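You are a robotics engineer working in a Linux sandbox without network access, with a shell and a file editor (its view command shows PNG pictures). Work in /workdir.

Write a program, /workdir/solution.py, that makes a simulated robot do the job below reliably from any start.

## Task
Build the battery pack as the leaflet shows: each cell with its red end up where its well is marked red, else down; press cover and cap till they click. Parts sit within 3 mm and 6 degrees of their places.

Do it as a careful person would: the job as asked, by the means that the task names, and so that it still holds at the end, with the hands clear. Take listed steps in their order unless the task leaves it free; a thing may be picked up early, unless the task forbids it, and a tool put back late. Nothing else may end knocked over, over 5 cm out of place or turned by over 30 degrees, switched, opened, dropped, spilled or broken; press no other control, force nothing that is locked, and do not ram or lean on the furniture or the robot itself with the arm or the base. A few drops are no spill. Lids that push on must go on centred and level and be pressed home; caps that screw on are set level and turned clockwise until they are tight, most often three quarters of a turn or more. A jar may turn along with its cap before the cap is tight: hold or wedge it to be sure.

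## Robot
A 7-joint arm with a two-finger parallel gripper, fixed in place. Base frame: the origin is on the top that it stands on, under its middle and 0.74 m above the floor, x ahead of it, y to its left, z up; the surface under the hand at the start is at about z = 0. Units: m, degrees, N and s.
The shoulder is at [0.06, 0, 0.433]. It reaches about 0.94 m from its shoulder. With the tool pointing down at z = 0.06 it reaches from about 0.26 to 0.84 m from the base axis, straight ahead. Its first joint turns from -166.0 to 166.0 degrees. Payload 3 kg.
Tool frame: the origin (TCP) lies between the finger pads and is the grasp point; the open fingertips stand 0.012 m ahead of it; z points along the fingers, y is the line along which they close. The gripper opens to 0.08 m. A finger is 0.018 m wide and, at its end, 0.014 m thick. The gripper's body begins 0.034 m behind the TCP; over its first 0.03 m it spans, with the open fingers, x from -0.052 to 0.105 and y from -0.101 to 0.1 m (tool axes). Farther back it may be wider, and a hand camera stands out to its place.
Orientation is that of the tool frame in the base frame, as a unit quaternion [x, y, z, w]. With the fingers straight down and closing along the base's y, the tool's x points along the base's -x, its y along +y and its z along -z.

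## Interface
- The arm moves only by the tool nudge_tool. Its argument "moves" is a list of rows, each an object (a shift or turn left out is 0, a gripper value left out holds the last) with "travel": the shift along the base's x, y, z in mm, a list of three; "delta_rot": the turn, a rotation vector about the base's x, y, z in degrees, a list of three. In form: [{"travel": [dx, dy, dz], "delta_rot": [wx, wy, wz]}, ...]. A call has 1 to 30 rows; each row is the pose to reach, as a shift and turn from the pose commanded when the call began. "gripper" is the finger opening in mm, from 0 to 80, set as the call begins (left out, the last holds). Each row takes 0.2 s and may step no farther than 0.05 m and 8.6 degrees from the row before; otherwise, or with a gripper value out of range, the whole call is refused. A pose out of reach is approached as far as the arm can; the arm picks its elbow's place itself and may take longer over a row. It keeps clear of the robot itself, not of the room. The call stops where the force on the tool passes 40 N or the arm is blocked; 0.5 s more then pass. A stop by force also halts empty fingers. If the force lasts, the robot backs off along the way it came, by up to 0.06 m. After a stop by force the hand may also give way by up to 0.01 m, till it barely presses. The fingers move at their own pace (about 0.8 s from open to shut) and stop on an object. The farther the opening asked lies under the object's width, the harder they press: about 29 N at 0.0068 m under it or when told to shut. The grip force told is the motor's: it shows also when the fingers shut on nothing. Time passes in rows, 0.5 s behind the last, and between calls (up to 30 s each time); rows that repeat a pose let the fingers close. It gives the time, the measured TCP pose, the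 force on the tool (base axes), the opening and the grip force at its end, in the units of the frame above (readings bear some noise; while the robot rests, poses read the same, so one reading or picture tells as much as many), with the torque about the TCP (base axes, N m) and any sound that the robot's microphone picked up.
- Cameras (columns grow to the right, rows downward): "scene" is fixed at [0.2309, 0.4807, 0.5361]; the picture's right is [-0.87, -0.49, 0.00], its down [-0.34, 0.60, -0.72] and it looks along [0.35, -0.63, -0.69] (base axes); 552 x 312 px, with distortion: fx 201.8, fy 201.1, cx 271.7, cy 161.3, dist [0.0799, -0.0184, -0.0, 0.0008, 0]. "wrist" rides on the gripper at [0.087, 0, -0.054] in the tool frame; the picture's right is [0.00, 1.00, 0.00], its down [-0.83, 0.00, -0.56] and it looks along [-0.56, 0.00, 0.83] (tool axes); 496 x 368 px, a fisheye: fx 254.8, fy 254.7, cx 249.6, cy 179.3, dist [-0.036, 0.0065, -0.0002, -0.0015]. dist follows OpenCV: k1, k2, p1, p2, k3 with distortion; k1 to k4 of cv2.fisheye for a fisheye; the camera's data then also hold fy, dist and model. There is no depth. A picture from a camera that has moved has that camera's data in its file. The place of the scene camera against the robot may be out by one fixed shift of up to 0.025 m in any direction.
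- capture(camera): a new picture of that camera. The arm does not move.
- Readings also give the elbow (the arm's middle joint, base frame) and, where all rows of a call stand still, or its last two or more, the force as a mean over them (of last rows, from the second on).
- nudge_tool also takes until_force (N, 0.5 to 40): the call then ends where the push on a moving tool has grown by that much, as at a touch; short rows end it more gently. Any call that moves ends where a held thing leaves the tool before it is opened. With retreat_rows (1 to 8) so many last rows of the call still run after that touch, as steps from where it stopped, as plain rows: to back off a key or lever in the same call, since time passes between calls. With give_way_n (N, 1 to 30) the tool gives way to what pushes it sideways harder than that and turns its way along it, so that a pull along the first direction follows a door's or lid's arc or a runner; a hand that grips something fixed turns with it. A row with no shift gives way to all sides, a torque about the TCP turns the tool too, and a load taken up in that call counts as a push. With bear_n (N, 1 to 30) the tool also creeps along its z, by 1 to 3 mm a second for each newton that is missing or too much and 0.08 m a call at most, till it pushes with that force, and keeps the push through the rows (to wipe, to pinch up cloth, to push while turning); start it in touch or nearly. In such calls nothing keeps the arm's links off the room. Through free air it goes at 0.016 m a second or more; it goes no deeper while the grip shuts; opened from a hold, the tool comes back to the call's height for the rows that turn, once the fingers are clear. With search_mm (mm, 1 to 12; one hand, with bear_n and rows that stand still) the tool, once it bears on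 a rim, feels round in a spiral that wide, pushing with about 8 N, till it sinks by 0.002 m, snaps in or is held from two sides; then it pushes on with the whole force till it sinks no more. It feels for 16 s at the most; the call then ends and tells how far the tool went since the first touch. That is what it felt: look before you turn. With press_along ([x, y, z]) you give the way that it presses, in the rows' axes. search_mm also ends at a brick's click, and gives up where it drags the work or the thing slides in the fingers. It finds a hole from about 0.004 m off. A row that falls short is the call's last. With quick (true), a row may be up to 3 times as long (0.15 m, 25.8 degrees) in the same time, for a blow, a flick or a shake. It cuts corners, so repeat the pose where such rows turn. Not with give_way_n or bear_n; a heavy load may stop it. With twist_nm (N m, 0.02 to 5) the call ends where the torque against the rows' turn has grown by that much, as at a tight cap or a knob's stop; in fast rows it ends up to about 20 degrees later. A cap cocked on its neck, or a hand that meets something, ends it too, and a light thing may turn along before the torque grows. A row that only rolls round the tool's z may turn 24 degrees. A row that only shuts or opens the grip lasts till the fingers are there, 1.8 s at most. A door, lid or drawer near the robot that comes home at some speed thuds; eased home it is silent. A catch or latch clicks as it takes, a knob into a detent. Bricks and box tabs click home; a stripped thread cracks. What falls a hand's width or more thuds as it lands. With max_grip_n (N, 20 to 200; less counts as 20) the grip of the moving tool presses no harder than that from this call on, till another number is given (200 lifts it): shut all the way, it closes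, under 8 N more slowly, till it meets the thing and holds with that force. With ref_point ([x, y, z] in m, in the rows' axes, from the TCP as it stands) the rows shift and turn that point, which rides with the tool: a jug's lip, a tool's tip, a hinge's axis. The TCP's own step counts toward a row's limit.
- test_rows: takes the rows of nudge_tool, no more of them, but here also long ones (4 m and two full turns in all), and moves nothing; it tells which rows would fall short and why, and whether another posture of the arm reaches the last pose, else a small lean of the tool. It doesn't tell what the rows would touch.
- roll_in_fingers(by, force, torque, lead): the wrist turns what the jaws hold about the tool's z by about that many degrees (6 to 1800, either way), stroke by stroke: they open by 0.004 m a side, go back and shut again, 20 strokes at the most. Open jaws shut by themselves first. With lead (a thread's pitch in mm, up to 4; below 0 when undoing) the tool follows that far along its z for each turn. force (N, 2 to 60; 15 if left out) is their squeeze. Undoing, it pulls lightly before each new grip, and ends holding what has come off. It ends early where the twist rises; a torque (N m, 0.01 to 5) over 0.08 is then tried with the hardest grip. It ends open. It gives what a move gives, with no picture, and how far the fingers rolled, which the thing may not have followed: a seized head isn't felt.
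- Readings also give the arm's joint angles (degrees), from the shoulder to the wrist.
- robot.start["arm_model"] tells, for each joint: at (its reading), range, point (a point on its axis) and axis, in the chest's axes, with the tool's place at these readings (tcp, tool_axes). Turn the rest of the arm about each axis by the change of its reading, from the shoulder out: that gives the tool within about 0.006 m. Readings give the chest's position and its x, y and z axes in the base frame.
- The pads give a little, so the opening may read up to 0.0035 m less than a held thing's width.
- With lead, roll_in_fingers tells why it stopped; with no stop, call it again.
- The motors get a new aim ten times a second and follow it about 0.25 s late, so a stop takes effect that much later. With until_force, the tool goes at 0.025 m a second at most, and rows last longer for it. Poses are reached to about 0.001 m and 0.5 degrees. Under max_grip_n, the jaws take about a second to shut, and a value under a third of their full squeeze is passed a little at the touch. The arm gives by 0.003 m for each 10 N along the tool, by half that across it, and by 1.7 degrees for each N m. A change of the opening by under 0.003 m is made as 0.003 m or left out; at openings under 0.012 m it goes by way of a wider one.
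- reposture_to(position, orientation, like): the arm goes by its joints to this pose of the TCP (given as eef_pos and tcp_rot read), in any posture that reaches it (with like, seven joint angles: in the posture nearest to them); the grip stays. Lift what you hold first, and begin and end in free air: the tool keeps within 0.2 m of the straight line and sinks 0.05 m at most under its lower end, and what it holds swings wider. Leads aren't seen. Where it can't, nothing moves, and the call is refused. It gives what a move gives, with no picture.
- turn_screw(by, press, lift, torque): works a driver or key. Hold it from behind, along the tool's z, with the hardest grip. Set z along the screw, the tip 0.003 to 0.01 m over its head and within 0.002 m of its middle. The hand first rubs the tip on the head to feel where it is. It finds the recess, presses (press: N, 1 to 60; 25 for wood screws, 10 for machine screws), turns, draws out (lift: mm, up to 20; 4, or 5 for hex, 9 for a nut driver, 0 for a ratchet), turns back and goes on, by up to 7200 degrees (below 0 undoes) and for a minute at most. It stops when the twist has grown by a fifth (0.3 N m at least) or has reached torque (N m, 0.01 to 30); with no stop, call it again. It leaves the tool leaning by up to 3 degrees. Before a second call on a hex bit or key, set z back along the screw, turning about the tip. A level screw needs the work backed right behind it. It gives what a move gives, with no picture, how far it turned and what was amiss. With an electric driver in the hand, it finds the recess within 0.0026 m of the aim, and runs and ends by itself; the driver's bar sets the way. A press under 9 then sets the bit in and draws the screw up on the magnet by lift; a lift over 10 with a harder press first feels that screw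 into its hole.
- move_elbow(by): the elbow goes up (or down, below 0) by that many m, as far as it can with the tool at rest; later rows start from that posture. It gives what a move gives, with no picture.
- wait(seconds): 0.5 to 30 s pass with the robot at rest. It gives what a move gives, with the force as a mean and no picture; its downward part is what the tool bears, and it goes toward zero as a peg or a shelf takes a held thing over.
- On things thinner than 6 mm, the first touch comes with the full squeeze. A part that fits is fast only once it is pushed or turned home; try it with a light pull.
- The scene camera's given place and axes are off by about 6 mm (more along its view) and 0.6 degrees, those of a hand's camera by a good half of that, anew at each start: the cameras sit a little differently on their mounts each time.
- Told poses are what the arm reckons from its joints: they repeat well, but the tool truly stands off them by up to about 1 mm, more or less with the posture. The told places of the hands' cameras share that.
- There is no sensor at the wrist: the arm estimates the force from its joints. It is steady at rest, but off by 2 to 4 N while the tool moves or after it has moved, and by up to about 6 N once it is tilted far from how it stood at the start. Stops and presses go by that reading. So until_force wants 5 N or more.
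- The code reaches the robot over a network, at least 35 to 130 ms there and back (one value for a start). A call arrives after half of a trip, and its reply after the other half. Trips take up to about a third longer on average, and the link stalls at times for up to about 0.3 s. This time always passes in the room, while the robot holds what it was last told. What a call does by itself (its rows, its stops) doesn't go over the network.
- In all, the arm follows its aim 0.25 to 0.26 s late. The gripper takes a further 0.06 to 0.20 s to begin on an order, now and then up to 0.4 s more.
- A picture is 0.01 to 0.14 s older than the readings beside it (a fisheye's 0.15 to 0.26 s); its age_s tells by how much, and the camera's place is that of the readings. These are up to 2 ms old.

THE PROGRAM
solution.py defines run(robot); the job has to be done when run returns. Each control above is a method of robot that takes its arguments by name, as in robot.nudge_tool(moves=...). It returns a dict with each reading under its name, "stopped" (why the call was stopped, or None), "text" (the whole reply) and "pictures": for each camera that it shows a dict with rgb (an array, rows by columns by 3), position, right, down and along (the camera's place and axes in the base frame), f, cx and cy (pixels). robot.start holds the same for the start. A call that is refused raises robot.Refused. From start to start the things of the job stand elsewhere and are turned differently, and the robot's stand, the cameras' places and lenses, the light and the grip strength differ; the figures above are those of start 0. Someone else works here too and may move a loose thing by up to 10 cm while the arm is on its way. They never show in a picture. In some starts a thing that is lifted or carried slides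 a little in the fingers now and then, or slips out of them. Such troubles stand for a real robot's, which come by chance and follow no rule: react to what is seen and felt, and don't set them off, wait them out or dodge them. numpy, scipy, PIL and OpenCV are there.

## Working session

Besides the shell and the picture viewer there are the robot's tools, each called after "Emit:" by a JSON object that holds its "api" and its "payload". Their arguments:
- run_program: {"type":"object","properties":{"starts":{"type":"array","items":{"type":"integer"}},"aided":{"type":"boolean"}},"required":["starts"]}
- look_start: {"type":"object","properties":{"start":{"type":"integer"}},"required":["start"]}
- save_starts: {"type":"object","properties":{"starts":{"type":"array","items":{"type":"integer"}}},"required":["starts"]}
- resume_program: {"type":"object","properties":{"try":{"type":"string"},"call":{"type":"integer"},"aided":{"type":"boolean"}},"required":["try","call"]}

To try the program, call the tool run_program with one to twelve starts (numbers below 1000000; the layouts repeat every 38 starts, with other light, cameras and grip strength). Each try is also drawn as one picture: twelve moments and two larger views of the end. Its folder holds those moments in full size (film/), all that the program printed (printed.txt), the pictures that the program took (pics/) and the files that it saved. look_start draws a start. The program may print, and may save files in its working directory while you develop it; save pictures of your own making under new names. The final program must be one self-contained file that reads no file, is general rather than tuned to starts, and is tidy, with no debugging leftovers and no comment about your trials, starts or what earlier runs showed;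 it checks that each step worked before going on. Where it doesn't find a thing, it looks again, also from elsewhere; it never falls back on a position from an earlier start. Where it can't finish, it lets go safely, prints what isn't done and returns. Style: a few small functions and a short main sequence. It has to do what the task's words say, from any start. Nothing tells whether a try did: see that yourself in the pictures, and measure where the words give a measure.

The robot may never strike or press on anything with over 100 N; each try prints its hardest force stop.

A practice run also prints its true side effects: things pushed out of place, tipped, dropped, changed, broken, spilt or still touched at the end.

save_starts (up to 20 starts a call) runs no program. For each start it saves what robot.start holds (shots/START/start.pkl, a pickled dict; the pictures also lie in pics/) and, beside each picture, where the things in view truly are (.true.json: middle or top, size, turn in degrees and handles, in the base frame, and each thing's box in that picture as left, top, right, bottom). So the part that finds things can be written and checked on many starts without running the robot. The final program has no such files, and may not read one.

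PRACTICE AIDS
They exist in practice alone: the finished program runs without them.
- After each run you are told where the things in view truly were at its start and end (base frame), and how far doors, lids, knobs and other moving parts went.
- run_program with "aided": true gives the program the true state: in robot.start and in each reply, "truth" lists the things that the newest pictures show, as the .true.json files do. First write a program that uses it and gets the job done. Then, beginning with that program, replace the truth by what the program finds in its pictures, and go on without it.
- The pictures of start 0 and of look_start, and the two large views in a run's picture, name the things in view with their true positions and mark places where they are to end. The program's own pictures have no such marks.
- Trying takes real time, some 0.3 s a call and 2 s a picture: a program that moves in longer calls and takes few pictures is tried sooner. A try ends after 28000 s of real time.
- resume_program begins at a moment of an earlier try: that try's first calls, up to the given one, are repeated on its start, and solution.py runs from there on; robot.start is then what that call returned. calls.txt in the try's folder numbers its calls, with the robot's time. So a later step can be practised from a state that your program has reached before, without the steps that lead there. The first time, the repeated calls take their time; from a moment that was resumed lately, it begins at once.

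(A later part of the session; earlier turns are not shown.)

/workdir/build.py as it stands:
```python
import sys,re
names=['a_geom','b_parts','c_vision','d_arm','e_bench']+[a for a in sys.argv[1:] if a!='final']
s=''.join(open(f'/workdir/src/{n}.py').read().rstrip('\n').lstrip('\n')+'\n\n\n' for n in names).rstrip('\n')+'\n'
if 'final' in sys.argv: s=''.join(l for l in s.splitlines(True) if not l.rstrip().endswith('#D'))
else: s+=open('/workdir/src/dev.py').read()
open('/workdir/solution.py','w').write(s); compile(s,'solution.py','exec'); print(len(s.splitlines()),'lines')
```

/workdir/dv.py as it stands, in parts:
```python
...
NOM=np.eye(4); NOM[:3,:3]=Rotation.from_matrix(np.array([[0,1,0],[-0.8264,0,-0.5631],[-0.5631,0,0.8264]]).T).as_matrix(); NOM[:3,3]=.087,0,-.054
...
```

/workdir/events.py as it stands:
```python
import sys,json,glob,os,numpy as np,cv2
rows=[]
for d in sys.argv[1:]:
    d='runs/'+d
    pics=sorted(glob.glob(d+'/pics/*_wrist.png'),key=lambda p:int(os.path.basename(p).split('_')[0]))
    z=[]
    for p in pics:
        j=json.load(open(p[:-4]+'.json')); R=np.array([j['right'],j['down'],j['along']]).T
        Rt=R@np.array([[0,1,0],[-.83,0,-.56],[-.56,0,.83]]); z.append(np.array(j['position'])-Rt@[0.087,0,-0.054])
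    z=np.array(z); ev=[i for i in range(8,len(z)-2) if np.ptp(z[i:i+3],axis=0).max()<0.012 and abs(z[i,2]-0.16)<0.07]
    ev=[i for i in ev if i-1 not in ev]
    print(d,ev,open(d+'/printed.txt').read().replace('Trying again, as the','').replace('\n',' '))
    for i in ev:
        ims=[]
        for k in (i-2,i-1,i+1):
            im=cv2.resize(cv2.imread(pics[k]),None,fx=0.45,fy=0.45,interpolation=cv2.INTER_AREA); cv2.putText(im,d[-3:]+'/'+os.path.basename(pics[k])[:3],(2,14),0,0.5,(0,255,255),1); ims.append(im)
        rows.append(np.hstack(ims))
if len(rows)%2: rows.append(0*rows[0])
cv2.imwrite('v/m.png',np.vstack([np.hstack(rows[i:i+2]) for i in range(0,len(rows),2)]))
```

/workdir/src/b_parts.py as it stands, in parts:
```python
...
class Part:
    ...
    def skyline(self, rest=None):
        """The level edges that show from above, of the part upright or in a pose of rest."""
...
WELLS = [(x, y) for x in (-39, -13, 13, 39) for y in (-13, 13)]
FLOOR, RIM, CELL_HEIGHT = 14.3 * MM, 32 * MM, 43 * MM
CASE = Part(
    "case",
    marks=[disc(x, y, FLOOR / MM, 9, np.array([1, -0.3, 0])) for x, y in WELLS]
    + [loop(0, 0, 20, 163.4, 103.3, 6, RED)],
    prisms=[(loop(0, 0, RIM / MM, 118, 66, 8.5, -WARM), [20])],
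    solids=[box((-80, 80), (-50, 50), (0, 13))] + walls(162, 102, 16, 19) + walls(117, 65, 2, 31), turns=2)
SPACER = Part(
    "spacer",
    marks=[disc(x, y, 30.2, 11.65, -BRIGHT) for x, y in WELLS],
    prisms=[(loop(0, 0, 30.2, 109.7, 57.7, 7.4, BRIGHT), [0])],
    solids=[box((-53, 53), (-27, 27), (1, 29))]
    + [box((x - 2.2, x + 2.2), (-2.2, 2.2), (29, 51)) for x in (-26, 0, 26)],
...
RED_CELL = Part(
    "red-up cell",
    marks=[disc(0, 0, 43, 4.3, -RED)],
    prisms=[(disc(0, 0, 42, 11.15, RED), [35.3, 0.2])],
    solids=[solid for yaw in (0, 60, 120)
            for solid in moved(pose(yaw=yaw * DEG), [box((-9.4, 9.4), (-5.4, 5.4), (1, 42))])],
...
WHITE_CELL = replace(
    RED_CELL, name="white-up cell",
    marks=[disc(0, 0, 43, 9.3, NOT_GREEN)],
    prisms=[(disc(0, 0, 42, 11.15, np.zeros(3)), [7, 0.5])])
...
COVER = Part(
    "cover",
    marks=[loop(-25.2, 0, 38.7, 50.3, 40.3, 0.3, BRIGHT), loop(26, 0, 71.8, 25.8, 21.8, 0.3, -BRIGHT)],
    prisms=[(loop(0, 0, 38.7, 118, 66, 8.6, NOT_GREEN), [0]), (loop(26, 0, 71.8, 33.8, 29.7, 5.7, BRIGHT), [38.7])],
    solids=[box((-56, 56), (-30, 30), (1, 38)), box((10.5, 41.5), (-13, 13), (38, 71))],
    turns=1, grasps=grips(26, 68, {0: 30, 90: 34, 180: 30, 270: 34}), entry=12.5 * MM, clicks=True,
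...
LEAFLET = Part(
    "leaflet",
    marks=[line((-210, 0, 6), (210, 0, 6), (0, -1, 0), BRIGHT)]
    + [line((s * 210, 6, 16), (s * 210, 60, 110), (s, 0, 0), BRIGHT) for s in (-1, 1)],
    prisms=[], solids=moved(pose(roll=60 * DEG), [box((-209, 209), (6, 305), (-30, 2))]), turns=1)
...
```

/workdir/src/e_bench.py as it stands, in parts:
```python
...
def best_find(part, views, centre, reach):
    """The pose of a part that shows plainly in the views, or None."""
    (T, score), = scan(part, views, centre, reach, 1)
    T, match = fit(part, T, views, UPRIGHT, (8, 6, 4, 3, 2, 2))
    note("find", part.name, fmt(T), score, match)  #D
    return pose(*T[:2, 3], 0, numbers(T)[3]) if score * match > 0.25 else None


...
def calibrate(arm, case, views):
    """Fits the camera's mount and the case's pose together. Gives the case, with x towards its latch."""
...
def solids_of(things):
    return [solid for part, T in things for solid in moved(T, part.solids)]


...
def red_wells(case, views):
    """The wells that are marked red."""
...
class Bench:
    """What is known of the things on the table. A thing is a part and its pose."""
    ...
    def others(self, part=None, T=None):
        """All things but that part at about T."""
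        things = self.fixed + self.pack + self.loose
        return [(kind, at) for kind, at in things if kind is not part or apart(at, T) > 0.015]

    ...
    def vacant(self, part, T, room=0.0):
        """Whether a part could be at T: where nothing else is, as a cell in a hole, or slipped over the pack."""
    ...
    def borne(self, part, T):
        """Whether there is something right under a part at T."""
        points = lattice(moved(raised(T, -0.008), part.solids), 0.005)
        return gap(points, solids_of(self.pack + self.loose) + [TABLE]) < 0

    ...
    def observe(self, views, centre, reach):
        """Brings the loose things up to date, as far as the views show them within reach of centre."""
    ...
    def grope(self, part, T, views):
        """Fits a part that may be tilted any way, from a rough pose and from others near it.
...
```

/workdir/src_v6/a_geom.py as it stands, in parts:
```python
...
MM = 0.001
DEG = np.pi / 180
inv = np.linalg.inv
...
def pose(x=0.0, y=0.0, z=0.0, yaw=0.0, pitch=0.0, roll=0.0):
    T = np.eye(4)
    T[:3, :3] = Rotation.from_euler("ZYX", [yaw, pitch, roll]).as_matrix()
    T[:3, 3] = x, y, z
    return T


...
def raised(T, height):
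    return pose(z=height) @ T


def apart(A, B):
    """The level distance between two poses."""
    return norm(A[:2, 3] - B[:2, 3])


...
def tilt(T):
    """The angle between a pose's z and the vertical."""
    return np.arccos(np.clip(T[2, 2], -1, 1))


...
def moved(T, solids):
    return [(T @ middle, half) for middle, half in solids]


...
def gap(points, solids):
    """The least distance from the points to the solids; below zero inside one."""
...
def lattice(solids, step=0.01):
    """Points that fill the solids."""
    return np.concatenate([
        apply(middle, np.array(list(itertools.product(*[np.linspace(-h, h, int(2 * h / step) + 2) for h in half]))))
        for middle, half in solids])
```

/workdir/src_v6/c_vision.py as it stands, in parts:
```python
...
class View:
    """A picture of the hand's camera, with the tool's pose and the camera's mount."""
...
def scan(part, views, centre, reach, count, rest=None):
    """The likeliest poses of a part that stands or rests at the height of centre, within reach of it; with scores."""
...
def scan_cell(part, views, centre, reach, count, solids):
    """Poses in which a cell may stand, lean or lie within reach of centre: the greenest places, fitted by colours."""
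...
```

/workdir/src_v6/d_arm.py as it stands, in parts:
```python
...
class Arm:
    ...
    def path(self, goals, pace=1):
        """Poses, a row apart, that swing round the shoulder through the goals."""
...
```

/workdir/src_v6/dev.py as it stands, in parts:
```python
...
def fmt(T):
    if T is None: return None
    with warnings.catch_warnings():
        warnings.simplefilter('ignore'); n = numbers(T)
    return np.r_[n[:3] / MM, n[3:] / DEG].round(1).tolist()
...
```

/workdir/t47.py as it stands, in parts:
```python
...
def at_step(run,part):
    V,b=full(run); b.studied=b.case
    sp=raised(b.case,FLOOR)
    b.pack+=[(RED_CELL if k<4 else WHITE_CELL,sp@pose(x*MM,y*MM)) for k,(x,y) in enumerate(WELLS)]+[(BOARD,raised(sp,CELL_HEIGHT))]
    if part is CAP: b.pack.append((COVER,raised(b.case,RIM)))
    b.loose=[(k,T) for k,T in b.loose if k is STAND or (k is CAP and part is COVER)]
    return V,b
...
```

View /workdir/v/m.png

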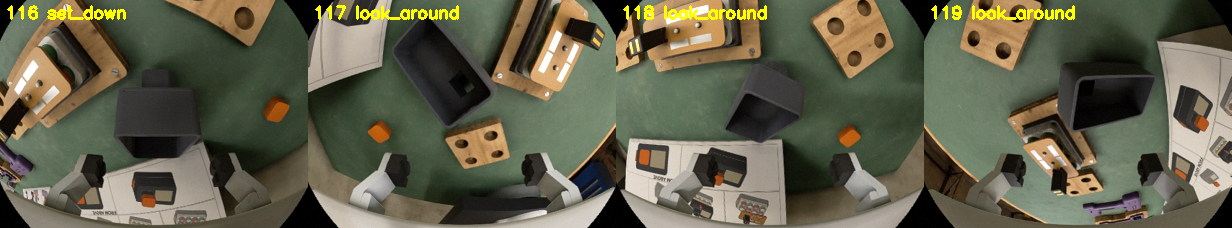

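```bash
cd /workdir && cat > t53.py <<'EOF'
from t47 import *
for run,idxs,true in (('044_start105',(119,123,127),pose(.3885,.3221,.0606,-120*DEG,-26*DEG,np.pi)),('044_start102',(105,108),pose(.493,.058,.0606,90*DEG,-26*DEG,np.pi)),('044_start110',(89,),pose(.5863,-.2337,.0606,30*DEG,-26*DEG,np.pi))):
  V,b=at_step(run,COVER)
  for i in idxs:
    far=V[i-1].tag=='survey'; vs=V[i-(4 if far else 3):i]
    c=b.case if far else pose(*np.mean([v.tool[:2,3] for v in vs],0))
    R=scan(COVER,vs,pose(*c[:2,3]),.55 if far else .2,12,COVER.rests[-1])
    print(run,i,far,[(k,fmt(T,0)[:4],round(float(s),2),b.vacant(COVER,T,-.008)) for k,(T,s) in enumerate(R) if apart(T,true)<.04],'top',[round(float(s),2) for T,s in R[:5]])
    T,m,me=b.grope(COVER,true,vs); print('   true',fmt(T),round(m,2),round(me,2),b.vacant(COVER,T,-.002),b.borne(COVER,T))
e=COVER.skyline(COVER.rests[-1]); print(len(e)); print(np.c_[e[:,0]/MM,e[:,1,:2]].round(0).astype(int).tolist())
EOF
python t53.py
```

```text
044_start105 119 False [(0, [390.0, 321.0, 61.0, -120.0], 0.37, np.True_)] top [0.37, 0.23, 0.22, 0.21, 0.21]
   true [388.5, 322.3, 60.4, -120.0, -26.2, 179.6] 0.53 1.12 True True
044_start105 123 True [(0, [387.0, 320.0, 61.0, -120.0], 0.35, np.True_)] top [0.35, 0.28, 0.28, 0.27, 0.25]
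   true [386.1, 325.1, 57.7, -119.7, -28.2, -174.7] 0.45 0.95 False True
044_start105 127 True [(0, [390.0, 323.0, 61.0, -120.0], 0.41, np.True_)] top [0.41, 0.31, 0.3, 0.3, 0.28]
   true [386.4, 325.7, 57.7, -119.0, -27.6, -175.7] 0.43 0.92 False True
044_start102 105 True [(1, [493.0, 58.0, 61.0, 92.0], 0.29, np.True_)] top [0.31, 0.29, 0.27, 0.26, 0.25]
   true [493.4, 57.9, 58.0, 90.4, -26.7, -179.8] 0.59 1.26 True True
044_start102 108 False [(0, [495.0, 57.0, 61.0, 92.0], 0.35, np.True_), (11, [461.0, 62.0, 61.0, -12.0], 0.15, np.True_)] top [0.35, 0.18, 0.17, 0.17, 0.17]
   true [493.0, 57.8, 60.5, 90.3, -25.9, 180.0] 0.57 1.21 True True
044_start110 89 False [(0, [585.0, -233.0, 61.0, 32.0], 0.32, np.True_), (7, [616.0, -211.0, 61.0, -148.0], 0.18, np.True_)] top [0.32, 0.26, 0.23, 0.2, 0.2]
   true [586.3, -233.7, 60.8, 30.0, -25.9, -179.8] 0.72 1.53 True True
167
[[-66, 11, 16, -1, 0], [-66, -9, 16, -1, 0], [-66, -7, 16, -1, 0], [-66, -4, 16, -1, 0], [-66, -2, 16, -1, 0], [-66, 1, 16, -1, 0], [-66, 3, 16, -1, 0], [-66, 6, 16, -1, 0], [-66, 8, 16, -1, 0], [-70, 25, 48, -1, 0], [-69, 29, 48, -1, 0], [-66, 32, 48, -1, 1], [-63, 33, 48, 0, 1], [-59, 33, 48, 0, 1], [-55, 33, 48, 0, 1], [-51, 33, 40, 0, 1], [-48, 33, 40, 0, 1], [-44, 33, 40, 0, 1], [-40, 33, 40, 0, 1], [-36, 33, 32, 0, 1], [-32, 33, 32, 0, 1], [-29, 33, 32, 0, 1], [-25, 33, 32, 0, 1], [-28, -33, 32, 0, -1], [-32, -33, 32, 0, -1], [-35, -33, 32, 0, -1], [-39, -33, 40, 0, -1], [-43, -33, 40, 0, -1], [-47, -33, 40, 0, -1], [-51, -33, 40, 0, -1], [-54, -33, 48, 0, -1], [-58, -33, 48, 0, -1], [-62, -33, 48, 0, -1], [-66, -32, 48, 0, -1], [-68, -29, 48, -1, -1], [-70, -26, 48, -1, 0], [-70, -21, 48, -1, 0], [-70, -17, 48, -1, 0], [-70, -13, 48, -1, 0], [-70, -9, 48, -1, 0], [-70, -5, 48, -1, 0], [-70, 0, 48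, -1, 0], [-70, 4, 48, -1, 0], [-70, 8, 48, -1, 0], [-70, 12, 48, -1, 0], [-70, 16, 48, -1, 0], [-70, 21, 48, -1, 0], [-53, 25, 88, -1, 0], [-52, 29, 88, -1, 0], [-49, 32, 88, -1, 1], [-46, 33, 80, 0, 1], [-42, 33, 80, 0, 1], [-38, 33, 80, 0, 1], [-34, 33, 80, 0, 1], [-31, 33, 72, 0, 1], [-27, 33, 72, 0, 1], [-23, 33, 72, 0, 1], [-19, 33, 72, 0, 1], [-15, 33, 72, 0, 1], [-12, 33, 64, 0, 1], [-8, 33, 64, 0, 1], [-4, 33, 64, 0, 1], [0, 33, 64, 0, 1], [3, 33, 56, 0, 1], [7, 33, 56, 0, 1], [11, 33, 56, 0, 1], [15, 33, 56, 0, 1], [19, 33, 48, 0, 1], [22, 33, 48, 0, 1], [26, 33, 48, 0, 1], [30, 33, 48, 0, 1], [34, 33, 48, 0, 1], [37, 33, 40, 0, 1], [41, 33, 40, 0, 1], [45, 33, 40, 0, 1], [49, 32, 40, 0, 1], [52, 29, 32, 1, 1], [53, 26, 32, 1, 0], [53, 21, 32, 1, 0], [53, 17, 32, 1, 0], [53, 13, 32, 1, 0], [53, 9, 32, 1, 0], [53, 5, 32, 1, 0], [53, 0, 32, 1, 0], [53, -4, 32, 1, 0], [53, -8, 32, 1, 0], [53, -12, 32, 1, 0], [53, -16, 32, 1, 0], [53, -21, 32, 1, 0], [53, -25, 32, 1, 0], [52, -29, 32, 1, 0], [49, -32, 40, 1, -1], [46, -33, 40, 0, -1], [42, -33, 40, 0, -1], [38, -33, 40, 0, -1], [34, -33, 40, 0, -1], [31, -33, 48, 0, -1], [27, -33, 48, 0, -1], [23, -33, 48, 0, -1], [19, -33, 48, 0, -1], [15, -33, 56, 0, -1], [12, -33, 56, 0, -1], [8, -33, 56, 0, -1], [4, -33, 56, 0, -1], [0, -33, 64, 0, -1], [-3, -33, 64, 0, -1], [-7, -33, 64, 0, -1], [-11, -33, 64, 0, -1], [-15, -33, 64, 0, -1], [-19, -33, 72, 0, -1], [-22, -33, 72, 0, -1], [-26, -33, 72, 0, -1], [-30, -33, 72, 0, -1], [-34, -33, 80, 0, -1], [-37, -33, 80, 0, -1], [-41, -33, 80, 0, -1], [-45, -33, 80, 0, -1], [-49, -32, 88, 0, -1], [-52, -29, 88, -1, -1], [-53, -26, 88, -1, 0], [-53, -21, 88, -1, 0], [-53, -17, 88, -1, 0], [-53, -13, 88, -1, 0], [-53, -9, 88, -1, 0], [-53, -5, 88, -1, 0], [-53, 0, 88, -1, 0], [-53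, 4, 88, -1, 0], [-53, 8, 88, -1, 0], [-53, 12, 88, -1, 0], [-53, 16, 88, -1, 0], [-53, 21, 88, -1, 0], [-5, 33, 56, 0, 1], [-7, 33, 56, 0, 1], [-8, 33, 56, 0, 1], [-9, 33, 48, 0, 1], [-11, 33, 48, 0, 1], [-12, 33, 48, 0, 1], [-13, 33, 40, 0, 1], [-15, 33, 40, 0, 1], [-16, 33, 40, 0, 1], [-17, 33, 32, 0, 1], [-19, 33, 32, 0, 1], [-20, 33, 32, 0, 1], [-12, -33, 64, 0, -1], [-14, -33, 64, 0, -1], [-15, -33, 56, 0, -1], [-16, -33, 56, 0, -1], [-18, -33, 56, 0, -1], [-19, -33, 48, 0, -1], [-20, -33, 48, 0, -1], [-21, -33, 48, 0, -1], [-23, -33, 40, 0, -1], [-24, -33, 40, 0, -1], [-25, -33, 40, 0, -1], [-27, -33, 32, 0, -1], [-70, 9, 16, -1, 0], [-69, 12, 16, -1, 0], [-68, 14, 16, -1, 1], [-67, -14, 16, -1, -1], [-69, -12, 16, -1, 0], [-70, -10, 16, -1, 0], [-70, -7, 16, -1, 0], [-70, -4, 16, -1, 0], [-70, -1, 16, -1, 0], [-70, 1, 16, -1, 0], [-70, 4, 16, -1, 0], [-70, 7, 16, -1, 0]]
```

```bash
cd /workdir && python build.py final f_job && rm -rf src_v7 && cp -r src src_v7 && cp solution.py final_v7.py && awk 'length>120 {print NR": "length}' solution.py; grep -c -E "note\(|#D|open\(|pickle|truth|random\.Random" solution.py; diff runs/041_start220/solution.py solution.py
```

```text
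1301 lines
0
257,258c257,260
<     rests=[lying(height, roll=side * roll) for side in (-1, 1) for height, roll in ((33, 90), (47.8, 119))],
<     tumbling=[grasp for side in (-1, 1) for grasp in slants(26, -5 * side, 64, 90 * side, (40, 55, 70, 90), 34)])
---
>     rests=[lying(height, roll=side * roll) for side in (-1, 1) for height, roll in ((33, 90), (47.8, 119))]
>     + [lying(59, -90), lying(60.6, -154)],
>     tumbling=[grasp for side in (-1, 1) for grasp in slants(26, -5 * side, 64, 90 * side, (40, 55, 70, 90), 34)]
>     + slants(31, 0, 64, 180, (40, 55), 30) + slants(42, 0, 16, 180, (110, 130, 150), 66))
```

Emit:
{"api": "run_program", "payload": {"starts": [229,230,231,232,233,234,235,236,237,248], "aided": false}}

```text
start 229: the program ran to its end; ended at 396 s after 315 calls; force stops 0; side effects: none; picture: runs/045_start229/film.png
truly, at the start (base frame, m): cell spacer middle [0.607, 0.361, 0.026], turned -163.0 degrees; battery cell middle [0.343, -0.006, 0.022], turned 38.0 degrees; battery cell middle [0.274, 0.198, 0.027], turned -171.0 degrees; battery cell middle [0.317, 0.372, 0.022], turned -133.0 degrees; battery cell middle [0.336, 0.154, 0.027], turned -171.0 degrees; battery cell middle [0.591, 0.203, 0.027], turned -164.0 degrees; battery cell middle [0.741, 0.108, 0.022], turned 110.0 degrees; battery cell middle [0.577, 0.254, 0.027], turned -164.0 degrees; battery cell middle [0.685, 0.104, 0.022], turned 133.0 degrees; link board middle [0.463, 0.331, 0.023], turned 78.0 degrees; battery cover middle [0.515, 0.082, 0.036], turned -161.0 degrees; terminal cap middle [0.227, 0.321, 0.008], turned 12.0 degrees; battery case middle [0.463, 0.2, 0.021], turned 0.0 degrees; cell stand middle [0.305, 0.176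, 0.009], turned 9.0 degrees
truly, at the end (base frame, m): battery cover middle [0.461, 0.2, 0.068], turned 1.0 degrees; terminal cap middle [0.487, 0.2, 0.1], turned 1.0 degrees; battery case middle [0.463, 0.2, 0.021], turned 0.0 degrees; cell stand middle [0.61, 0.236, 0.009], turned 16.0 degrees; cell stand middle [0.305, 0.176, 0.009], turned 9.0 degrees; battery pack leaflet middle [0.46, 0.524, 0.133], turned 0.0 degrees; upper drill shell middle [0.853, 0.22, 0.015], turned 0.0 degrees
The battery pack is built.

start 230: the program ran to its end; ended at 425 s after 317 calls; force stops 0; side effects: none; picture: runs/045_start230/film.png
truly, at the start (base frame, m): cell spacer middle [0.172, 0.322, 0.026], turned 80.0 degrees; battery cell middle [0.409, 0.076, 0.022], turned -147.0 degrees; battery cell middle [0.229, 0.218, 0.027], turned 169.0 degrees; battery cell middle [0.487, 0.101, 0.022], turned 96.0 degrees; battery cell middle [0.271, 0.154, 0.027], turned 169.0 degrees; battery cell middle [0.589, 0.03, 0.027], turned -173.0 degrees; battery cell middle [0.591, 0.231, 0.022], turned -6.0 degrees; battery cell middle [0.583, 0.084, 0.027], turned -173.0 degrees; battery cell middle [0.717, 0.179, 0.022], turned 98.0 degrees; link board middle [0.497, 0.351, 0.023], turned -159.0 degrees; battery cover middle [0.664, 0.328, 0.036], turned -48.0 degrees; terminal cap middle [0.34, 0.292, 0.008], turned 165.0 degrees; battery case middle [0.463, 0.2, 0.021], turned 0.0 degrees; cell stand middle [0.613, 0.06, 0.009], turned 7.0 degrees; cell stand middle [0.25, 0.186, 0.009], turned -11.0 degrees
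truly, at the end (base frame, m): battery cover middle [0.461, 0.199, 0.068], turned 0.0 degrees; terminal cap middle [0.487, 0.199, 0.1], turned 180.0 degrees; battery case middle [0.463, 0.199, 0.021], turned 0.0 degrees; cell stand middle [0.612, 0.06, 0.009], turned 7.0 degrees; cell stand middle [0.25, 0.186, 0.009], turned -11.0 degrees; battery pack leaflet middle [0.473, 0.524, 0.133], turned -1.0 degrees; upper drill shell middle [0.853, 0.22, 0.015], turned 0.0 degrees
The battery pack is built.

start 231: the program ran to its end; ended at 418 s after 318 calls; force stops 0; side effects: none; picture: runs/045_start231/film.png
truly, at the start (base frame, m): cell spacer middle [0.23, -0.162, 0.026], turned 92.0 degrees; battery cell middle [0.13, -0.245, 0.022], turned -112.0 degrees; battery cell middle [0.072, -0.255, 0.027], turned 88.0 degrees; battery cell middle [0.263, -0.322, 0.022], turned 14.0 degrees; battery cell middle [0.016, -0.307, 0.027], turned 88.0 degrees; battery cell middle [0.147, -0.526, 0.027], turned 117.0 degrees; battery cell middle [0.024, -0.465, 0.022], turned -59.0 degrees; battery cell middle [0.195, -0.502, 0.027], turned 117.0 degrees; battery cell middle [0.055, -0.521, 0.022], turned 159.0 degrees; link board middle [0.329, -0.447, 0.023], turned -106.0 degrees; battery cover middle [0.384, -0.587, 0.036], turned -39.0 degrees; terminal cap middle [0.354, -0.06, 0.008], turned 37.0 degrees; battery pack leaflet middle [0.512, -0.285, 0.133], turned -91.0 degrees; battery case middle [0.2, -0.362, 0.021], turned -90.0 degrees; cell stand middle [0.183, -0.538, 0.009], turned -63.0 degrees; cell stand middle [0.044, -0.281, 0.009], turned -92.0 degrees
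truly, at the end (base frame, m): battery cover middle [0.199, -0.361, 0.068], turned -90.0 degrees; terminal cap middle [0.199, -0.387, 0.1], turned -89.0 degrees; battery case middle [0.199, -0.363, 0.021], turned -90.0 degrees; cell stand middle [0.183, -0.538, 0.009], turned -63.0 degrees; cell stand middle [0.044, -0.28, 0.009], turned -92.0 degrees; battery pack leaflet middle [0.512, -0.285, 0.133], turned -91.0 degrees; upper drill shell middle [0.221, -0.753, 0.015], turned -90.0 degrees
Trying again, as the cap slipped from the fingers.
The battery pack is built.

start 232: the program ran to its end; ended at 383 s after 299 calls; force stops 0; side effects: none; picture: runs/045_start232/film.png
truly, at the start (base frame, m): cell spacer middle [0.422, 0.009, 0.026], turned 64.0 degrees; battery cell middle [0.305, 0.046, 0.022], turned -167.0 degrees; battery cell middle [0.251, 0.185, 0.027], turned 165.0 degrees; battery cell middle [0.46, 0.233, 0.022], turned 180.0 degrees; battery cell middle [0.289, 0.119, 0.027], turned 165.0 degrees; battery cell middle [0.609, 0.089, 0.027], turned -173.0 degrees; battery cell middle [0.548, -0.006, 0.022], turned -112.0 degrees; battery cell middle [0.602, 0.142, 0.027], turned -173.0 degrees; battery cell middle [0.728, 0.079, 0.022], turned -13.0 degrees; link board middle [0.353, 0.289, 0.023], turned 112.0 degrees; battery cover middle [0.614, 0.272, 0.036], turned -135.0 degrees; terminal cap middle [0.14, 0.306, 0.008], turned -160.0 degrees; battery case middle [0.463, 0.15, 0.021], turned 0.0 degrees; cell stand middle [0.632, 0.119, 0.009], turned 7.0 degrees
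truly, at the end (base frame, m): battery cover middle [0.461, 0.149, 0.068], turned 0.0 degrees; terminal cap middle [0.487, 0.15, 0.1], turned -180.0 degrees; battery case middle [0.463, 0.149, 0.021], turned 0.0 degrees; cell stand middle [0.632, 0.119, 0.009], turned 7.0 degrees; cell stand middle [0.269, 0.152, 0.009], turned -15.0 degrees; battery pack leaflet middle [0.433, 0.477, 0.133], turned 1.0 degrees; upper drill shell middle [0.853, 0.17, 0.015], turned 0.0 degrees
The battery pack is built.

start 233: the program ran to its end; ended at 18 s after 17 calls; force stops 0; side effects: none; picture: runs/045_start233/film.png
truly, at the start (base frame, m): cell spacer middle [0.194, 0.373, 0.026], turned -121.0 degrees; battery cell middle [0.289, 0.016, 0.022], turned -6.0 degrees; battery cell middle [0.229, 0.138, 0.027], turned -167.0 degrees; battery cell middle [0.216, 0.278, 0.022], turned 12.0 degrees; battery cell middle [0.294, 0.098, 0.027], turned -167.0 degrees; battery cell middle [0.488, 0.195, 0.027], turned 169.0 degrees; battery cell middle [0.493, 0.023, 0.022], turned -82.0 degrees; battery cell middle [0.498, 0.248, 0.027], turned 169.0 degrees; battery cell middle [0.54, 0.313, 0.022], turned 13.0 degrees; link board middle [0.324, 0.397, 0.023], turned -162.0 degrees; battery cover middle [0.545, 0.404, 0.036], turned -34.0 degrees; terminal cap middle [0.077, 0.354, 0.008], turned -123.0 degrees; battery pack leaflet middle [0.36, 0.574, 0.133], turned 0.0 degrees; battery case middle [0.363, 0.25, 0.021], turned 0.0 degrees; cell stand middle [0.262, 0.118, 0.009], turned 13.0 degrees
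truly, at the end (base frame, m): cell spacer middle [0.194, 0.373, 0.026], turned -121.0 degrees; battery cell middle [0.289, 0.016, 0.022], turned -6.0 degrees; battery cell middle [0.229, 0.138, 0.027], turned -167.0 degrees; battery cell middle [0.216, 0.278, 0.022], turned 12.0 degrees; battery cell middle [0.294, 0.098, 0.027], turned -167.0 degrees; battery cell middle [0.488, 0.195, 0.027], turned 169.0 degrees; battery cell middle [0.493, 0.023, 0.022], turned -82.0 degrees; battery cell middle [0.498, 0.248, 0.027], turned 169.0 degrees; battery cell middle [0.54, 0.313, 0.022], turned 13.0 degrees; link board middle [0.324, 0.397, 0.023], turned -162.0 degrees; battery cover middle [0.545, 0.404, 0.036], turned -34.0 degrees; terminal cap middle [0.077, 0.354, 0.008], turned -123.0 degrees; cell stand middle [0.519, 0.217, 0.009], turned -11.0 degrees; battery case middle [0.363, 0.25, 0.021], turned 0.0 degrees; upper drill shell middle [0.753, 0.271, 0.015], turned 0.0 degrees; battery pack leaflet middle [0.36, 0.574, 0.133], turned 0.0 degrees
Stopped, as the case was not found. Still to be put in: spacer, cover, link board, red-up cell, white-up cell, cap.

start 234: the program ran to its end; ended at 1429 s after 569 calls; force stops 0; side effects: none; picture: runs/045_start234/film.png
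truly, at the start (base frame, m): cell spacer middle [0.294, 0.301, 0.026], turned 33.0 degrees; battery cell middle [0.216, 0.044, 0.022], turned -179.0 degrees; battery cell middle [0.227, 0.187, 0.027], turned -177.0 degrees; battery cell middle [0.425, 0.29, 0.022], turned -149.0 degrees; battery cell middle [0.283, 0.135, 0.027], turned -177.0 degrees; battery cell middle [0.538, 0.038, 0.027], turned -165.0 degrees; battery cell middle [0.65, 0.152, 0.022], turned 62.0 degrees; battery cell middle [0.523, 0.09, 0.027], turned -165.0 degrees; battery cell middle [0.704, 0.142, 0.022], turned -172.0 degrees; link board middle [0.428, 0.362, 0.023], turned -18.0 degrees; battery cover middle [0.616, 0.325, 0.036], turned 31.0 degrees; terminal cap middle [0.177, 0.328, 0.008], turned -19.0 degrees; cell stand middle [0.255, 0.161, 0.009], turned 3.0 degrees; battery case middle [0.463, 0.2, 0.021], turned 0.0 degrees; battery pack leaflet middle [0.499, 0.523, 0.133], turned 2.0 degrees; cell stand middle [0.556, 0.072, 0.009], turned 15.0 degrees
truly, at the end (base frame, m): cell spacer middle [0.46, 0.198, 0.04], turned 0.0 degrees; battery cell middle [0.499, 0.185, 0.036], turned -119.0 degrees; battery cell middle [0.473, 0.185, 0.036], turned -117.0 degrees; battery cell middle [0.421, 0.212, 0.036], turned -118.0 degrees; battery cell middle [0.447, 0.211, 0.036], turned -177.0 degrees; battery cell middle [0.579, 0.05, 0.028], turned 54.0 degrees; battery cell middle [0.447, 0.185, 0.035], turned 92.0 degrees; battery cell middle [0.421, 0.185, 0.035], turned -165.0 degrees; battery cell middle [0.473, 0.211, 0.036], turned -143.0 degrees; link board middle [0.428, 0.362, 0.023], turned -18.0 degrees; battery cover middle [0.616, 0.325, 0.036], turned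 31.0 degrees; terminal cap middle [0.177, 0.328, 0.008], turned -19.0 degrees; battery case middle [0.462, 0.199, 0.021], turned 0.0 degrees; battery pack leaflet middle [0.499, 0.523, 0.133], turned 2.0 degrees; cell stand middle [0.556, 0.071, 0.009], turned 15.0 degrees; upper drill shell middle [0.853, 0.22, 0.015], turned 0.0 degrees
Trying again, as the white-up cell slipped from the fingers.
Trying again, as no white-up cell was found.
Trying again, as no white-up cell was found.
Trying again, as no white-up cell was found.
Trying again, as no white-up cell was found.
Trying again, as no white-up cell was found.
Trying again, as no white-up cell was found.
Trying again, as no white-up cell was found.
Trying again, as no white-up cell was found.
Trying again, as no white-up cell was found.
Stopped, as no white-up cell was found. Still to be put in: cover, link board, white-up cell, cap.

start 235: the program ran to its end; ended at 1399 s after 559 calls; force stops 0; side effects: none; picture: runs/045_start235/film.png
truly, at the start (base frame, m): cell spacer middle [0.579, 0.261, 0.026], turned 136.0 degrees; battery cell middle [0.356, 0.199, 0.022], turned -13.0 degrees; battery cell middle [0.3, 0.095, 0.027], turned 39.0 degrees; battery cell middle [0.487, -0.02, 0.022], turned 37.0 degrees; battery cell middle [0.224, 0.103, 0.027], turned 39.0 degrees; battery cell middle [0.172, -0.089, 0.027], turned 15.0 degrees; battery cell middle [0.097, -0.225, 0.022], turned 36.0 degrees; battery cell middle [0.186, -0.142, 0.027], turned 15.0 degrees; battery cell middle [0.172, -0.246, 0.022], turned 30.0 degrees; link board middle [0.391, -0.124, 0.023], turned 61.0 degrees; battery cover middle [0.244, -0.273, 0.036], turned 51.0 degrees; terminal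 cap middle [0.611, 0.053, 0.008], turned -120.0 degrees; battery pack leaflet middle [0.54, -0.271, 0.133], turned -135.0 degrees; battery case middle [0.309, -0.044, 0.021], turned -135.0 degrees
truly, at the end (base frame, m): cell spacer middle [0.31, -0.041, 0.04], turned 45.0 degrees; battery cell middle [0.311, -0.022, 0.035], turned -146.0 degrees; battery cell middle [0.328, -0.005, 0.035], turned 55.0 degrees; battery cell middle [0.347, -0.023, 0.035], turned 23.0 degrees; battery cell middle [0.328, -0.042, 0.036], turned 58.0 degrees; battery cell middle [0.273, -0.06, 0.036], turned 80.0 degrees; battery cell middle [0.291, -0.042, 0.036], turned 30.0 degrees; battery cell middle [0.31, -0.06, 0.036], turned 103.0 degrees; link board middle [0.391, -0.124, 0.023], turned 61.0 degrees; battery cover middle [0.244, -0.273, 0.036], turned 51.0 degrees; terminal cap middle [0.611, 0.053, 0.008], turned -120.0 degrees; cell stand middle [0.153, -0.122, 0.009], turned -165.0 degrees; upper drill shell middle [0.048, -0.335, 0.015], turned -135.0 degrees; battery pack leaflet middle [0.54, -0.271, 0.133], turned -135.0 degrees; battery case middle [0.308, -0.044, 0.021], turned -135.0 degrees
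Trying again, as the white-up cell slipped from the fingers.
Trying again, as no white-up cell was found.
Trying again, as no white-up cell was found.
Trying again, as no white-up cell was found.
Trying again, as no white-up cell was found.
Trying again, as no white-up cell was found.
Trying again, as no white-up cell was found.
Trying again, as no white-up cell was found.
Trying again, as no white-up cell was found.
Stopped, as no white-up cell was found. Still to be put in: cover, link board, white-up cell, cap.

start 236: the program ran to its end; ended at 374 s after 296 calls; force stops 0; side effects: none; picture: runs/045_start236/film.png
truly, at the start (base frame, m): cell spacer middle [-0.004, 0.506, 0.026], turned -142.0 degrees; battery cell middle [0.074, 0.311, 0.022], turned -135.0 degrees; battery cell middle [0.189, 0.329, 0.027], turned -146.0 degrees; battery cell middle [0.062, 0.401, 0.022], turned 58.0 degrees; battery cell middle [0.264, 0.315, 0.027], turned -146.0 degrees; battery cell middle [0.33, 0.545, 0.027], turned -125.0 degrees; battery cell middle [0.487, 0.573, 0.022], turned -62.0 degrees; battery cell middle [0.286, 0.576, 0.027], turned -125.0 degrees; battery cell middle [0.195, 0.658, 0.022], turned 30.0 degrees; link board middle [0.124, 0.61, 0.023], turned -7.0 degrees; battery cover middle [0.277, 0.746, 0.036], turned 130.0 degrees; terminal cap middle [-0.139, 0.295, 0.008], turned -8.0 degrees; battery pack leaflet middle [0.032, 0.77, 0.133], turned 45.0 degrees; battery case middle [0.186, 0.468, 0.021], turned 45.0 degrees; cell stand middle [0.226, 0.322, 0.009], turned 34.0 degrees
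truly, at the end (base frame, m): battery cover middle [0.185, 0.467, 0.068], turned 45.0 degrees; terminal cap middle [0.203, 0.485, 0.1], turned -135.0 degrees; battery case middle [0.187, 0.468, 0.021], turned 45.0 degrees; cell stand middle [0.323, 0.582, 0.009], turned 55.0 degrees; cell stand middle [0.226, 0.322, 0.009], turned 34.0 degrees; battery pack leaflet middle [0.032, 0.77, 0.133], turned 45.0 degrees; upper drill shell middle [0.447, 0.759, 0.015], turned 45.0 degrees
The battery pack is built.

start 237: the program ran to its end; ended at 369 s after 284 calls; force stops 0; side effects: none; picture: runs/045_start237/film.png
truly, at the start (base frame, m): cell spacer middle [0.141, 0.338, 0.026], turned -40.0 degrees; battery cell middle [0.304, 0.051, 0.022], turned 50.0 degrees; battery cell middle [0.177, 0.207, 0.027], turned -162.0 degrees; battery cell middle [0.522, 0.299, 0.022], turned -162.0 degrees; battery cell middle [0.245, 0.172, 0.027], turned -162.0 degrees; battery cell middle [0.524, 0.095, 0.027], turned 169.0 degrees; battery cell middle [0.63, -0.044, 0.022], turned 153.0 degrees; battery cell middle [0.534, 0.148, 0.027], turned 169.0 degrees; battery cell middle [0.679, 0.159, 0.022], turned -125.0 degrees; link board middle [0.442, 0.336, 0.023], turned 116.0 degrees; battery cover middle [0.633, 0.245, 0.036], turned -11.0 degrees; terminal cap middle [0.398, 0.083, 0.008], turned 124.0 degrees; cell stand middle [0.211, 0.19, 0.009], turned 18.0 degrees; battery pack leaflet middle [0.47, 0.524, 0.133], turned -1.0 degrees; battery case middle [0.413, 0.2, 0.021], turned 0.0 degrees
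truly, at the end (base frame, m): battery cover middle [0.411, 0.199, 0.068], turned 0.0 degrees; terminal cap middle [0.437, 0.199, 0.1], turned 180.0 degrees; battery case middle [0.413, 0.199, 0.021], turned 0.0 degrees; cell stand middle [0.555, 0.116, 0.009], turned -11.0 degrees; cell stand middle [0.211, 0.19, 0.009], turned 18.0 degrees; battery pack leaflet middle [0.47, 0.524, 0.133], turned -1.0 degrees; upper drill shell middle [0.803, 0.22, 0.015], turned 0.0 degrees
The battery pack is built.

start 248: the program ran to its end; ended at 449 s after 363 calls; force stops 0; side effects: none; picture: runs/045_start248/film.png
truly, at the start (base frame, m): cell spacer middle [0.379, 0.116, 0.026], turned -42.0 degrees; battery cell middle [0.322, 0.014, 0.022], turned -139.0 degrees; battery cell middle [0.223, 0.255, 0.027], turned -180.0 degrees; battery cell middle [0.304, 0.361, 0.022], turned -179.0 degrees; battery cell middle [0.277, 0.201, 0.027], turned -180.0 degrees; battery cell middle [0.543, 0.208, 0.027], turned -173.0 degrees; battery cell middle [0.602, 0.094, 0.022], turned 27.0 degrees; battery cell middle [0.535, 0.262, 0.027], turned -173.0 degrees; battery cell middle [0.675, 0.325, 0.022], turned -116.0 degrees; link board middle [0.225, 0.39, 0.023], turned 119.0 degrees; battery cover middle [0.465, 0.378, 0.036], turned -175.0 degrees; terminal cap middle [0.077, 0.249, 0.008], turned -95.0 degrees; cell stand middle [0.25, 0.228, 0.009], turned 0.0 degrees; battery pack leaflet middle [0.487, 0.575, 0.133], turned 2.0 degrees; battery case middle [0.413, 0.25, 0.021], turned 0.0 degrees
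truly, at the end (base frame, m): battery cover middle [0.411, 0.25, 0.068], turned 0.0 degrees; terminal cap middle [0.437, 0.25, 0.1], turned 180.0 degrees; battery case middle [0.413, 0.25, 0.021], turned 0.0 degrees; cell stand middle [0.566, 0.238, 0.009], turned 7.0 degrees; cell stand middle [0.249, 0.228, 0.009], turned 1.0 degrees; battery pack leaflet middle [0.487, 0.575, 0.133], turned 2.0 degrees; upper drill shell middle [0.803, 0.27, 0.015], turned 0.0 degrees
The battery pack is built.
```

```bash
cd /workdir && cat > pm.py <<'EOF'
import sys,glob,os,cv2,numpy as np
d='/workdir/runs/'+sys.argv[1]; nc=int(sys.argv[2]); sc=float(sys.argv[3])
pics=sorted(glob.glob(d+'/pics/*_wrist.png'),key=lambda p:int(os.path.basename(p).split('_')[0]))
ims=[]
for k in map(int,sys.argv[4:]):
    im=cv2.resize(cv2.imread(pics[k]),None,fx=sc,fy=sc,interpolation=cv2.INTER_AREA if sc<1 else cv2.INTER_CUBIC); cv2.putText(im,str(k),(2,14),0,0.5,(0,255,255),1); ims.append(im)
while len(ims)%nc: ims.append(0*ims[0])
cv2.imwrite('/workdir/v/m.png',np.vstack([np.hstack(ims[i:i+nc]) for i in range(0,len(ims),nc)]))
EOF
python pm.py 045_start233 3 0.8 1 2 3 4 5; python events.py 045_start234 045_start235 | cut -c1-100; python pm.py 045_start233 3 0.8 1 2 3 4 5
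```

```text
runs/045_start234 [44, 65, 76, 87, 98, 109, 120, 131, 142, 153]  white-up cell slipped from the fing
runs/045_start235 [54, 65, 76, 87, 98, 109, 120, 131, 142]  white-up cell slipped from the fingers. 
```

View /workdir/v/m.png

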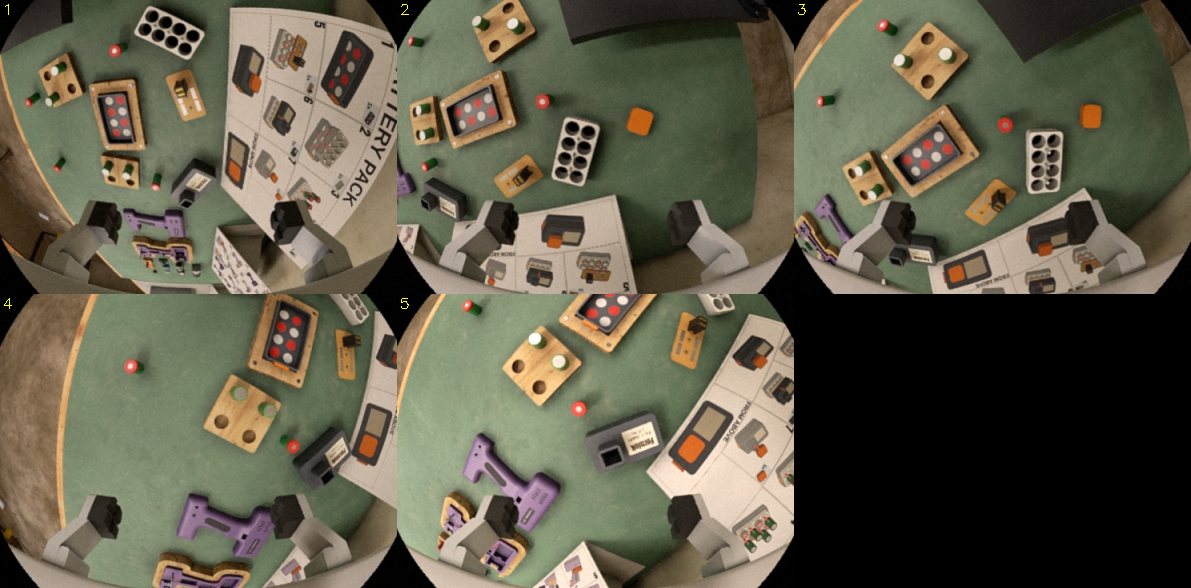

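```bash
cd /workdir && cat > fin.py <<'EOF'
from dv import *
import dv,json,glob,os,re
exec(open('/workdir/src/f_job.py').read())
def load(run,mount=None):
    d='/workdir/runs/'+run; V=[]
    for p in sorted(glob.glob(d+'/pics/*_wrist.png'),key=lambda p:int(os.path.basename(p).split('_')[0])):
        j=json.load(open(p[:-4]+'.json')); j['rgb']=cv2.imread(p)[...,::-1].copy()
        cam=np.eye(4); cam[:3]=np.transpose([j[k] for k in('right','down','along','position')]); cam[:3,:3]=Rotation.from_matrix(cam[:3,:3]).as_matrix()
        V.append(View(j,cam@inv(NOM),NOM,.08))
    return V
class FA: mount=NOM; clicks=0; tried=[]
def bench_of(run,case0,first=2):
    V=load(run); arm=FA(); b=Bench.__new__(Bench); b.arm=arm
    far,close=V[first:first+4],V[first+4:first+8]
    b.case=dv.calibrate(arm,case0,far+close)
    for v in V: v.camera=v.tool@arm.mount
    b.red_wells=red_wells(b.case,close); L=best_find(LEAFLET,far,b.case,.5); b.fixed=[(LEAFLET,L)]
    b.pack,b.loose,b.doubted,b.studied=[(CASE,b.case)],[],[],b.case
    dv.QUIET=True; b.observe(far,b.case,.5); dv.QUIET=False; b.bounds=[T[:2,3] for _,T in b.loose]
    return V,b
EOF
python - <<'EOF'
from fin import *
V=load('045_start233')
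c=best_find(CASE,V[1:2],pose(*V[1].tool[:2,3]),.45)
best_find(CASE,V[2:6],c,.15)
for v in V[2:6]: best_find(CASE,[v],c,.15)
EOF
python - <<'EOF'
import re,glob,numpy as np
r=[]
for f in glob.glob('/workdir/runs/0[23]*/notes.txt')+glob.glob('/workdir/runs/04*/notes.txt'):
    m=re.findall(r'find case \[.*?\] (\S+) (\S+)',open(f).read()); c=re.findall(r'calib .*\] (\S+)',open(f).read())
    if len(m)>1 and c: r.append((float(m[-2][0])*float(m[-2][1]),float(m[-1][0]),float(m[-1][1]),float(m[-1][0])*float(m[-1][1]),float(c[0]),len(m)))
print(len(r)); print(np.percentile(r,[0,3,10,50,100],axis=0).round(2))
EOF
python pm.py 045_start234 4 0.7 43 44 45 46; cp v/m.png v/a.png; python pm.py 045_start235 4 0.7 53 54 55 56; python -c "
import cv2,numpy as np;cv2.imwrite('/workdir/v/m.png',np.vstack([cv2.imread('/workdir/v/a.png'),cv2.imread('/workdir/v/m.png')]))"
```

```text
find case [353.5, 248.0, 6.7, 0.6, 0.0, -0.0] 0.56 0.82
find case [358.9, 245.9, 10.1, 0.0, 0.0, 0.0] 0.48 0.45
find case [362.4, 247.6, 7.3, 0.6, 0.0, -0.0] 0.61 0.86
find case [359.8, 246.4, 7.6, 0.5, 0.0, 0.0] 0.70 0.90
find case [356.0, 244.0, 9.3, 0.4, 0.0, 0.0] 0.66 0.82
find case [360.0, 244.8, 11.3, -179.5, 0.0, 0.0] 0.39 0.83
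109
[[0.26 0.59 0.37 0.27 0.73 2.  ]
 [0.27 0.65 0.46 0.32 0.77 2.  ]
 [0.32 0.68 0.5  0.36 0.79 2.  ]
 [0.48 0.74 0.62 0.47 0.84 2.  ]
 [0.67 0.84 0.85 0.68 0.88 3.  ]]
```

View /workdir/v/m.png

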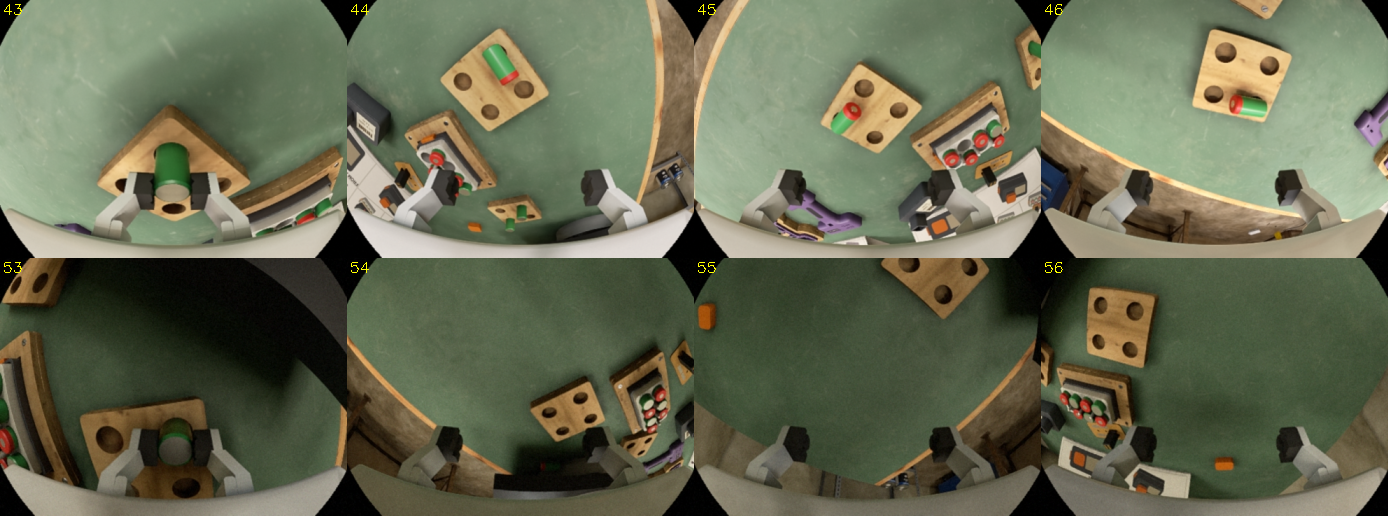

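```bash
cd /workdir && cat > t54.py <<'EOF'
from fin import *
V,b=bench_of('045_start234',pose(.4605,.2,0,0))
sp=raised(b.case,FLOOR); b.pack.append((SPACER,sp))
b.loose=[(k,T) for k,T in b.loose if k not in (SPACER,RED_CELL) and not (k is WHITE_CELL and T[0,3]>.4)]
b.pack+=[(RED_CELL,sp@pose(x*MM,y*MM)) for x,y in b.red_wells]+[(WHITE_CELL,sp@pose(x*MM,y*MM)) for x,y in [w for w in WELLS if w not in b.red_wells][:2]]
b.loose=[(k,T) for k,T in b.loose if k is not WHITE_CELL or T[0,3]>.26]
print([(k.name,fmt(T,0)[:3]) for k,T in b.loose])
vs=V[44:47]; c=pose(*np.mean([v.tool[:2,3] for v in vs],0))
G=scan_cell(WHITE_CELL,vs,c,.2,6,solids_of(b.others()))
for T0 in G:
    T,m,me=b.grope(WHITE_CELL,T0,vs); print(fmt(T0@pose(z=.0215),0),'->',fmt(T@pose(z=.0215),0),round(tilt(T)/DEG),round(m,2),round(float(me),2),b.vacant(WHITE_CELL,T,-.002),b.borne(WHITE_CELL,T),round(gap(lattice(moved(T,WHITE_CELL.solids)),solids_of(b.loose))/MM,1))
EOF
python t54.py; python - <<'EOF'
import cv2,numpy as np,glob,os
d='/workdir/runs/045_start235'
pics=sorted(glob.glob(d+'/pics/*_wrist.png'),key=lambda p:int(os.path.basename(p).split('_')[0]))
ims=[]
for k in (54,57,58,59,60,61,62,63):
    im=(255*(cv2.imread(pics[k])/255.)**0.55).astype(np.uint8); im=cv2.resize(im,None,fx=.72,fy=.72,interpolation=cv2.INTER_AREA); cv2.putText(im,str(k),(2,14),0,0.5,(0,255,255),1); ims.append(im)
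cv2.imwrite('/workdir/v/m.png',np.vstack([np.hstack(ims[:4]),np.hstack(ims[4:])]))
EOF
```

```text
calib [2.0, 1.2, -1.2, 0.3, -0.2, -0.5] [460.5, 199.7, 0.0, 0.0, 0.0, 0.0] 0.83
find leaflet [502.7, 426.0, -0.8, 1.9, 0.0, 0.0] 0.84 1.00
[('cell stand', [557.0, 72.0, -0.0]), ('cell stand', [255.0, 161.0, -0.0]), ('cover', [616.0, 325.0, 0.0]), ('link board', [428.0, 362.0, 0.0]), ('white-up cell', [282.0, 134.0, 5.0]), ('cap', [177.0, 328.0, -0.0])]
[323.0, 119.0, 51.0, -21.0, 66.0, 0.0] -> [281.0, 136.0, 33.0, -158.0, 82.0, -138.0] 96 0.65 0.0 False True -5.3
[579.0, 50.0, 27.0, -169.0, 77.0, 180.0] -> [579.0, 50.0, 27.0, -156.0, 76.0, -169.0] 104 0.73 3.0 False True -3.5
[432.0, 137.0, 80.0, 66.0, 72.0, 180.0] -> [435.0, 133.0, 85.0, 93.0, 50.0, -176.0] 130 0.28 0.0 True False 76.5
[341.0, 123.0, 66.0, 171.0, 79.0, 180.0] -> [282.0, 136.0, 37.0, -163.0, 11.0, -168.0] 164 0.61 0.61 False True -5.2
[582.0, 45.0, 42.0, -13.0, 41.0, 0.0] -> [579.0, 50.0, 27.0, -95.0, 52.0, -113.0] 104 0.72 2.99 False True -4.6
[358.0, 61.0, -1.0, -12.0, 79.0, 0.0] -> [341.0, 57.0, 1.0, 1.0, 83.0, 2.0] 83 0.05 0.0 False True 49.1
```

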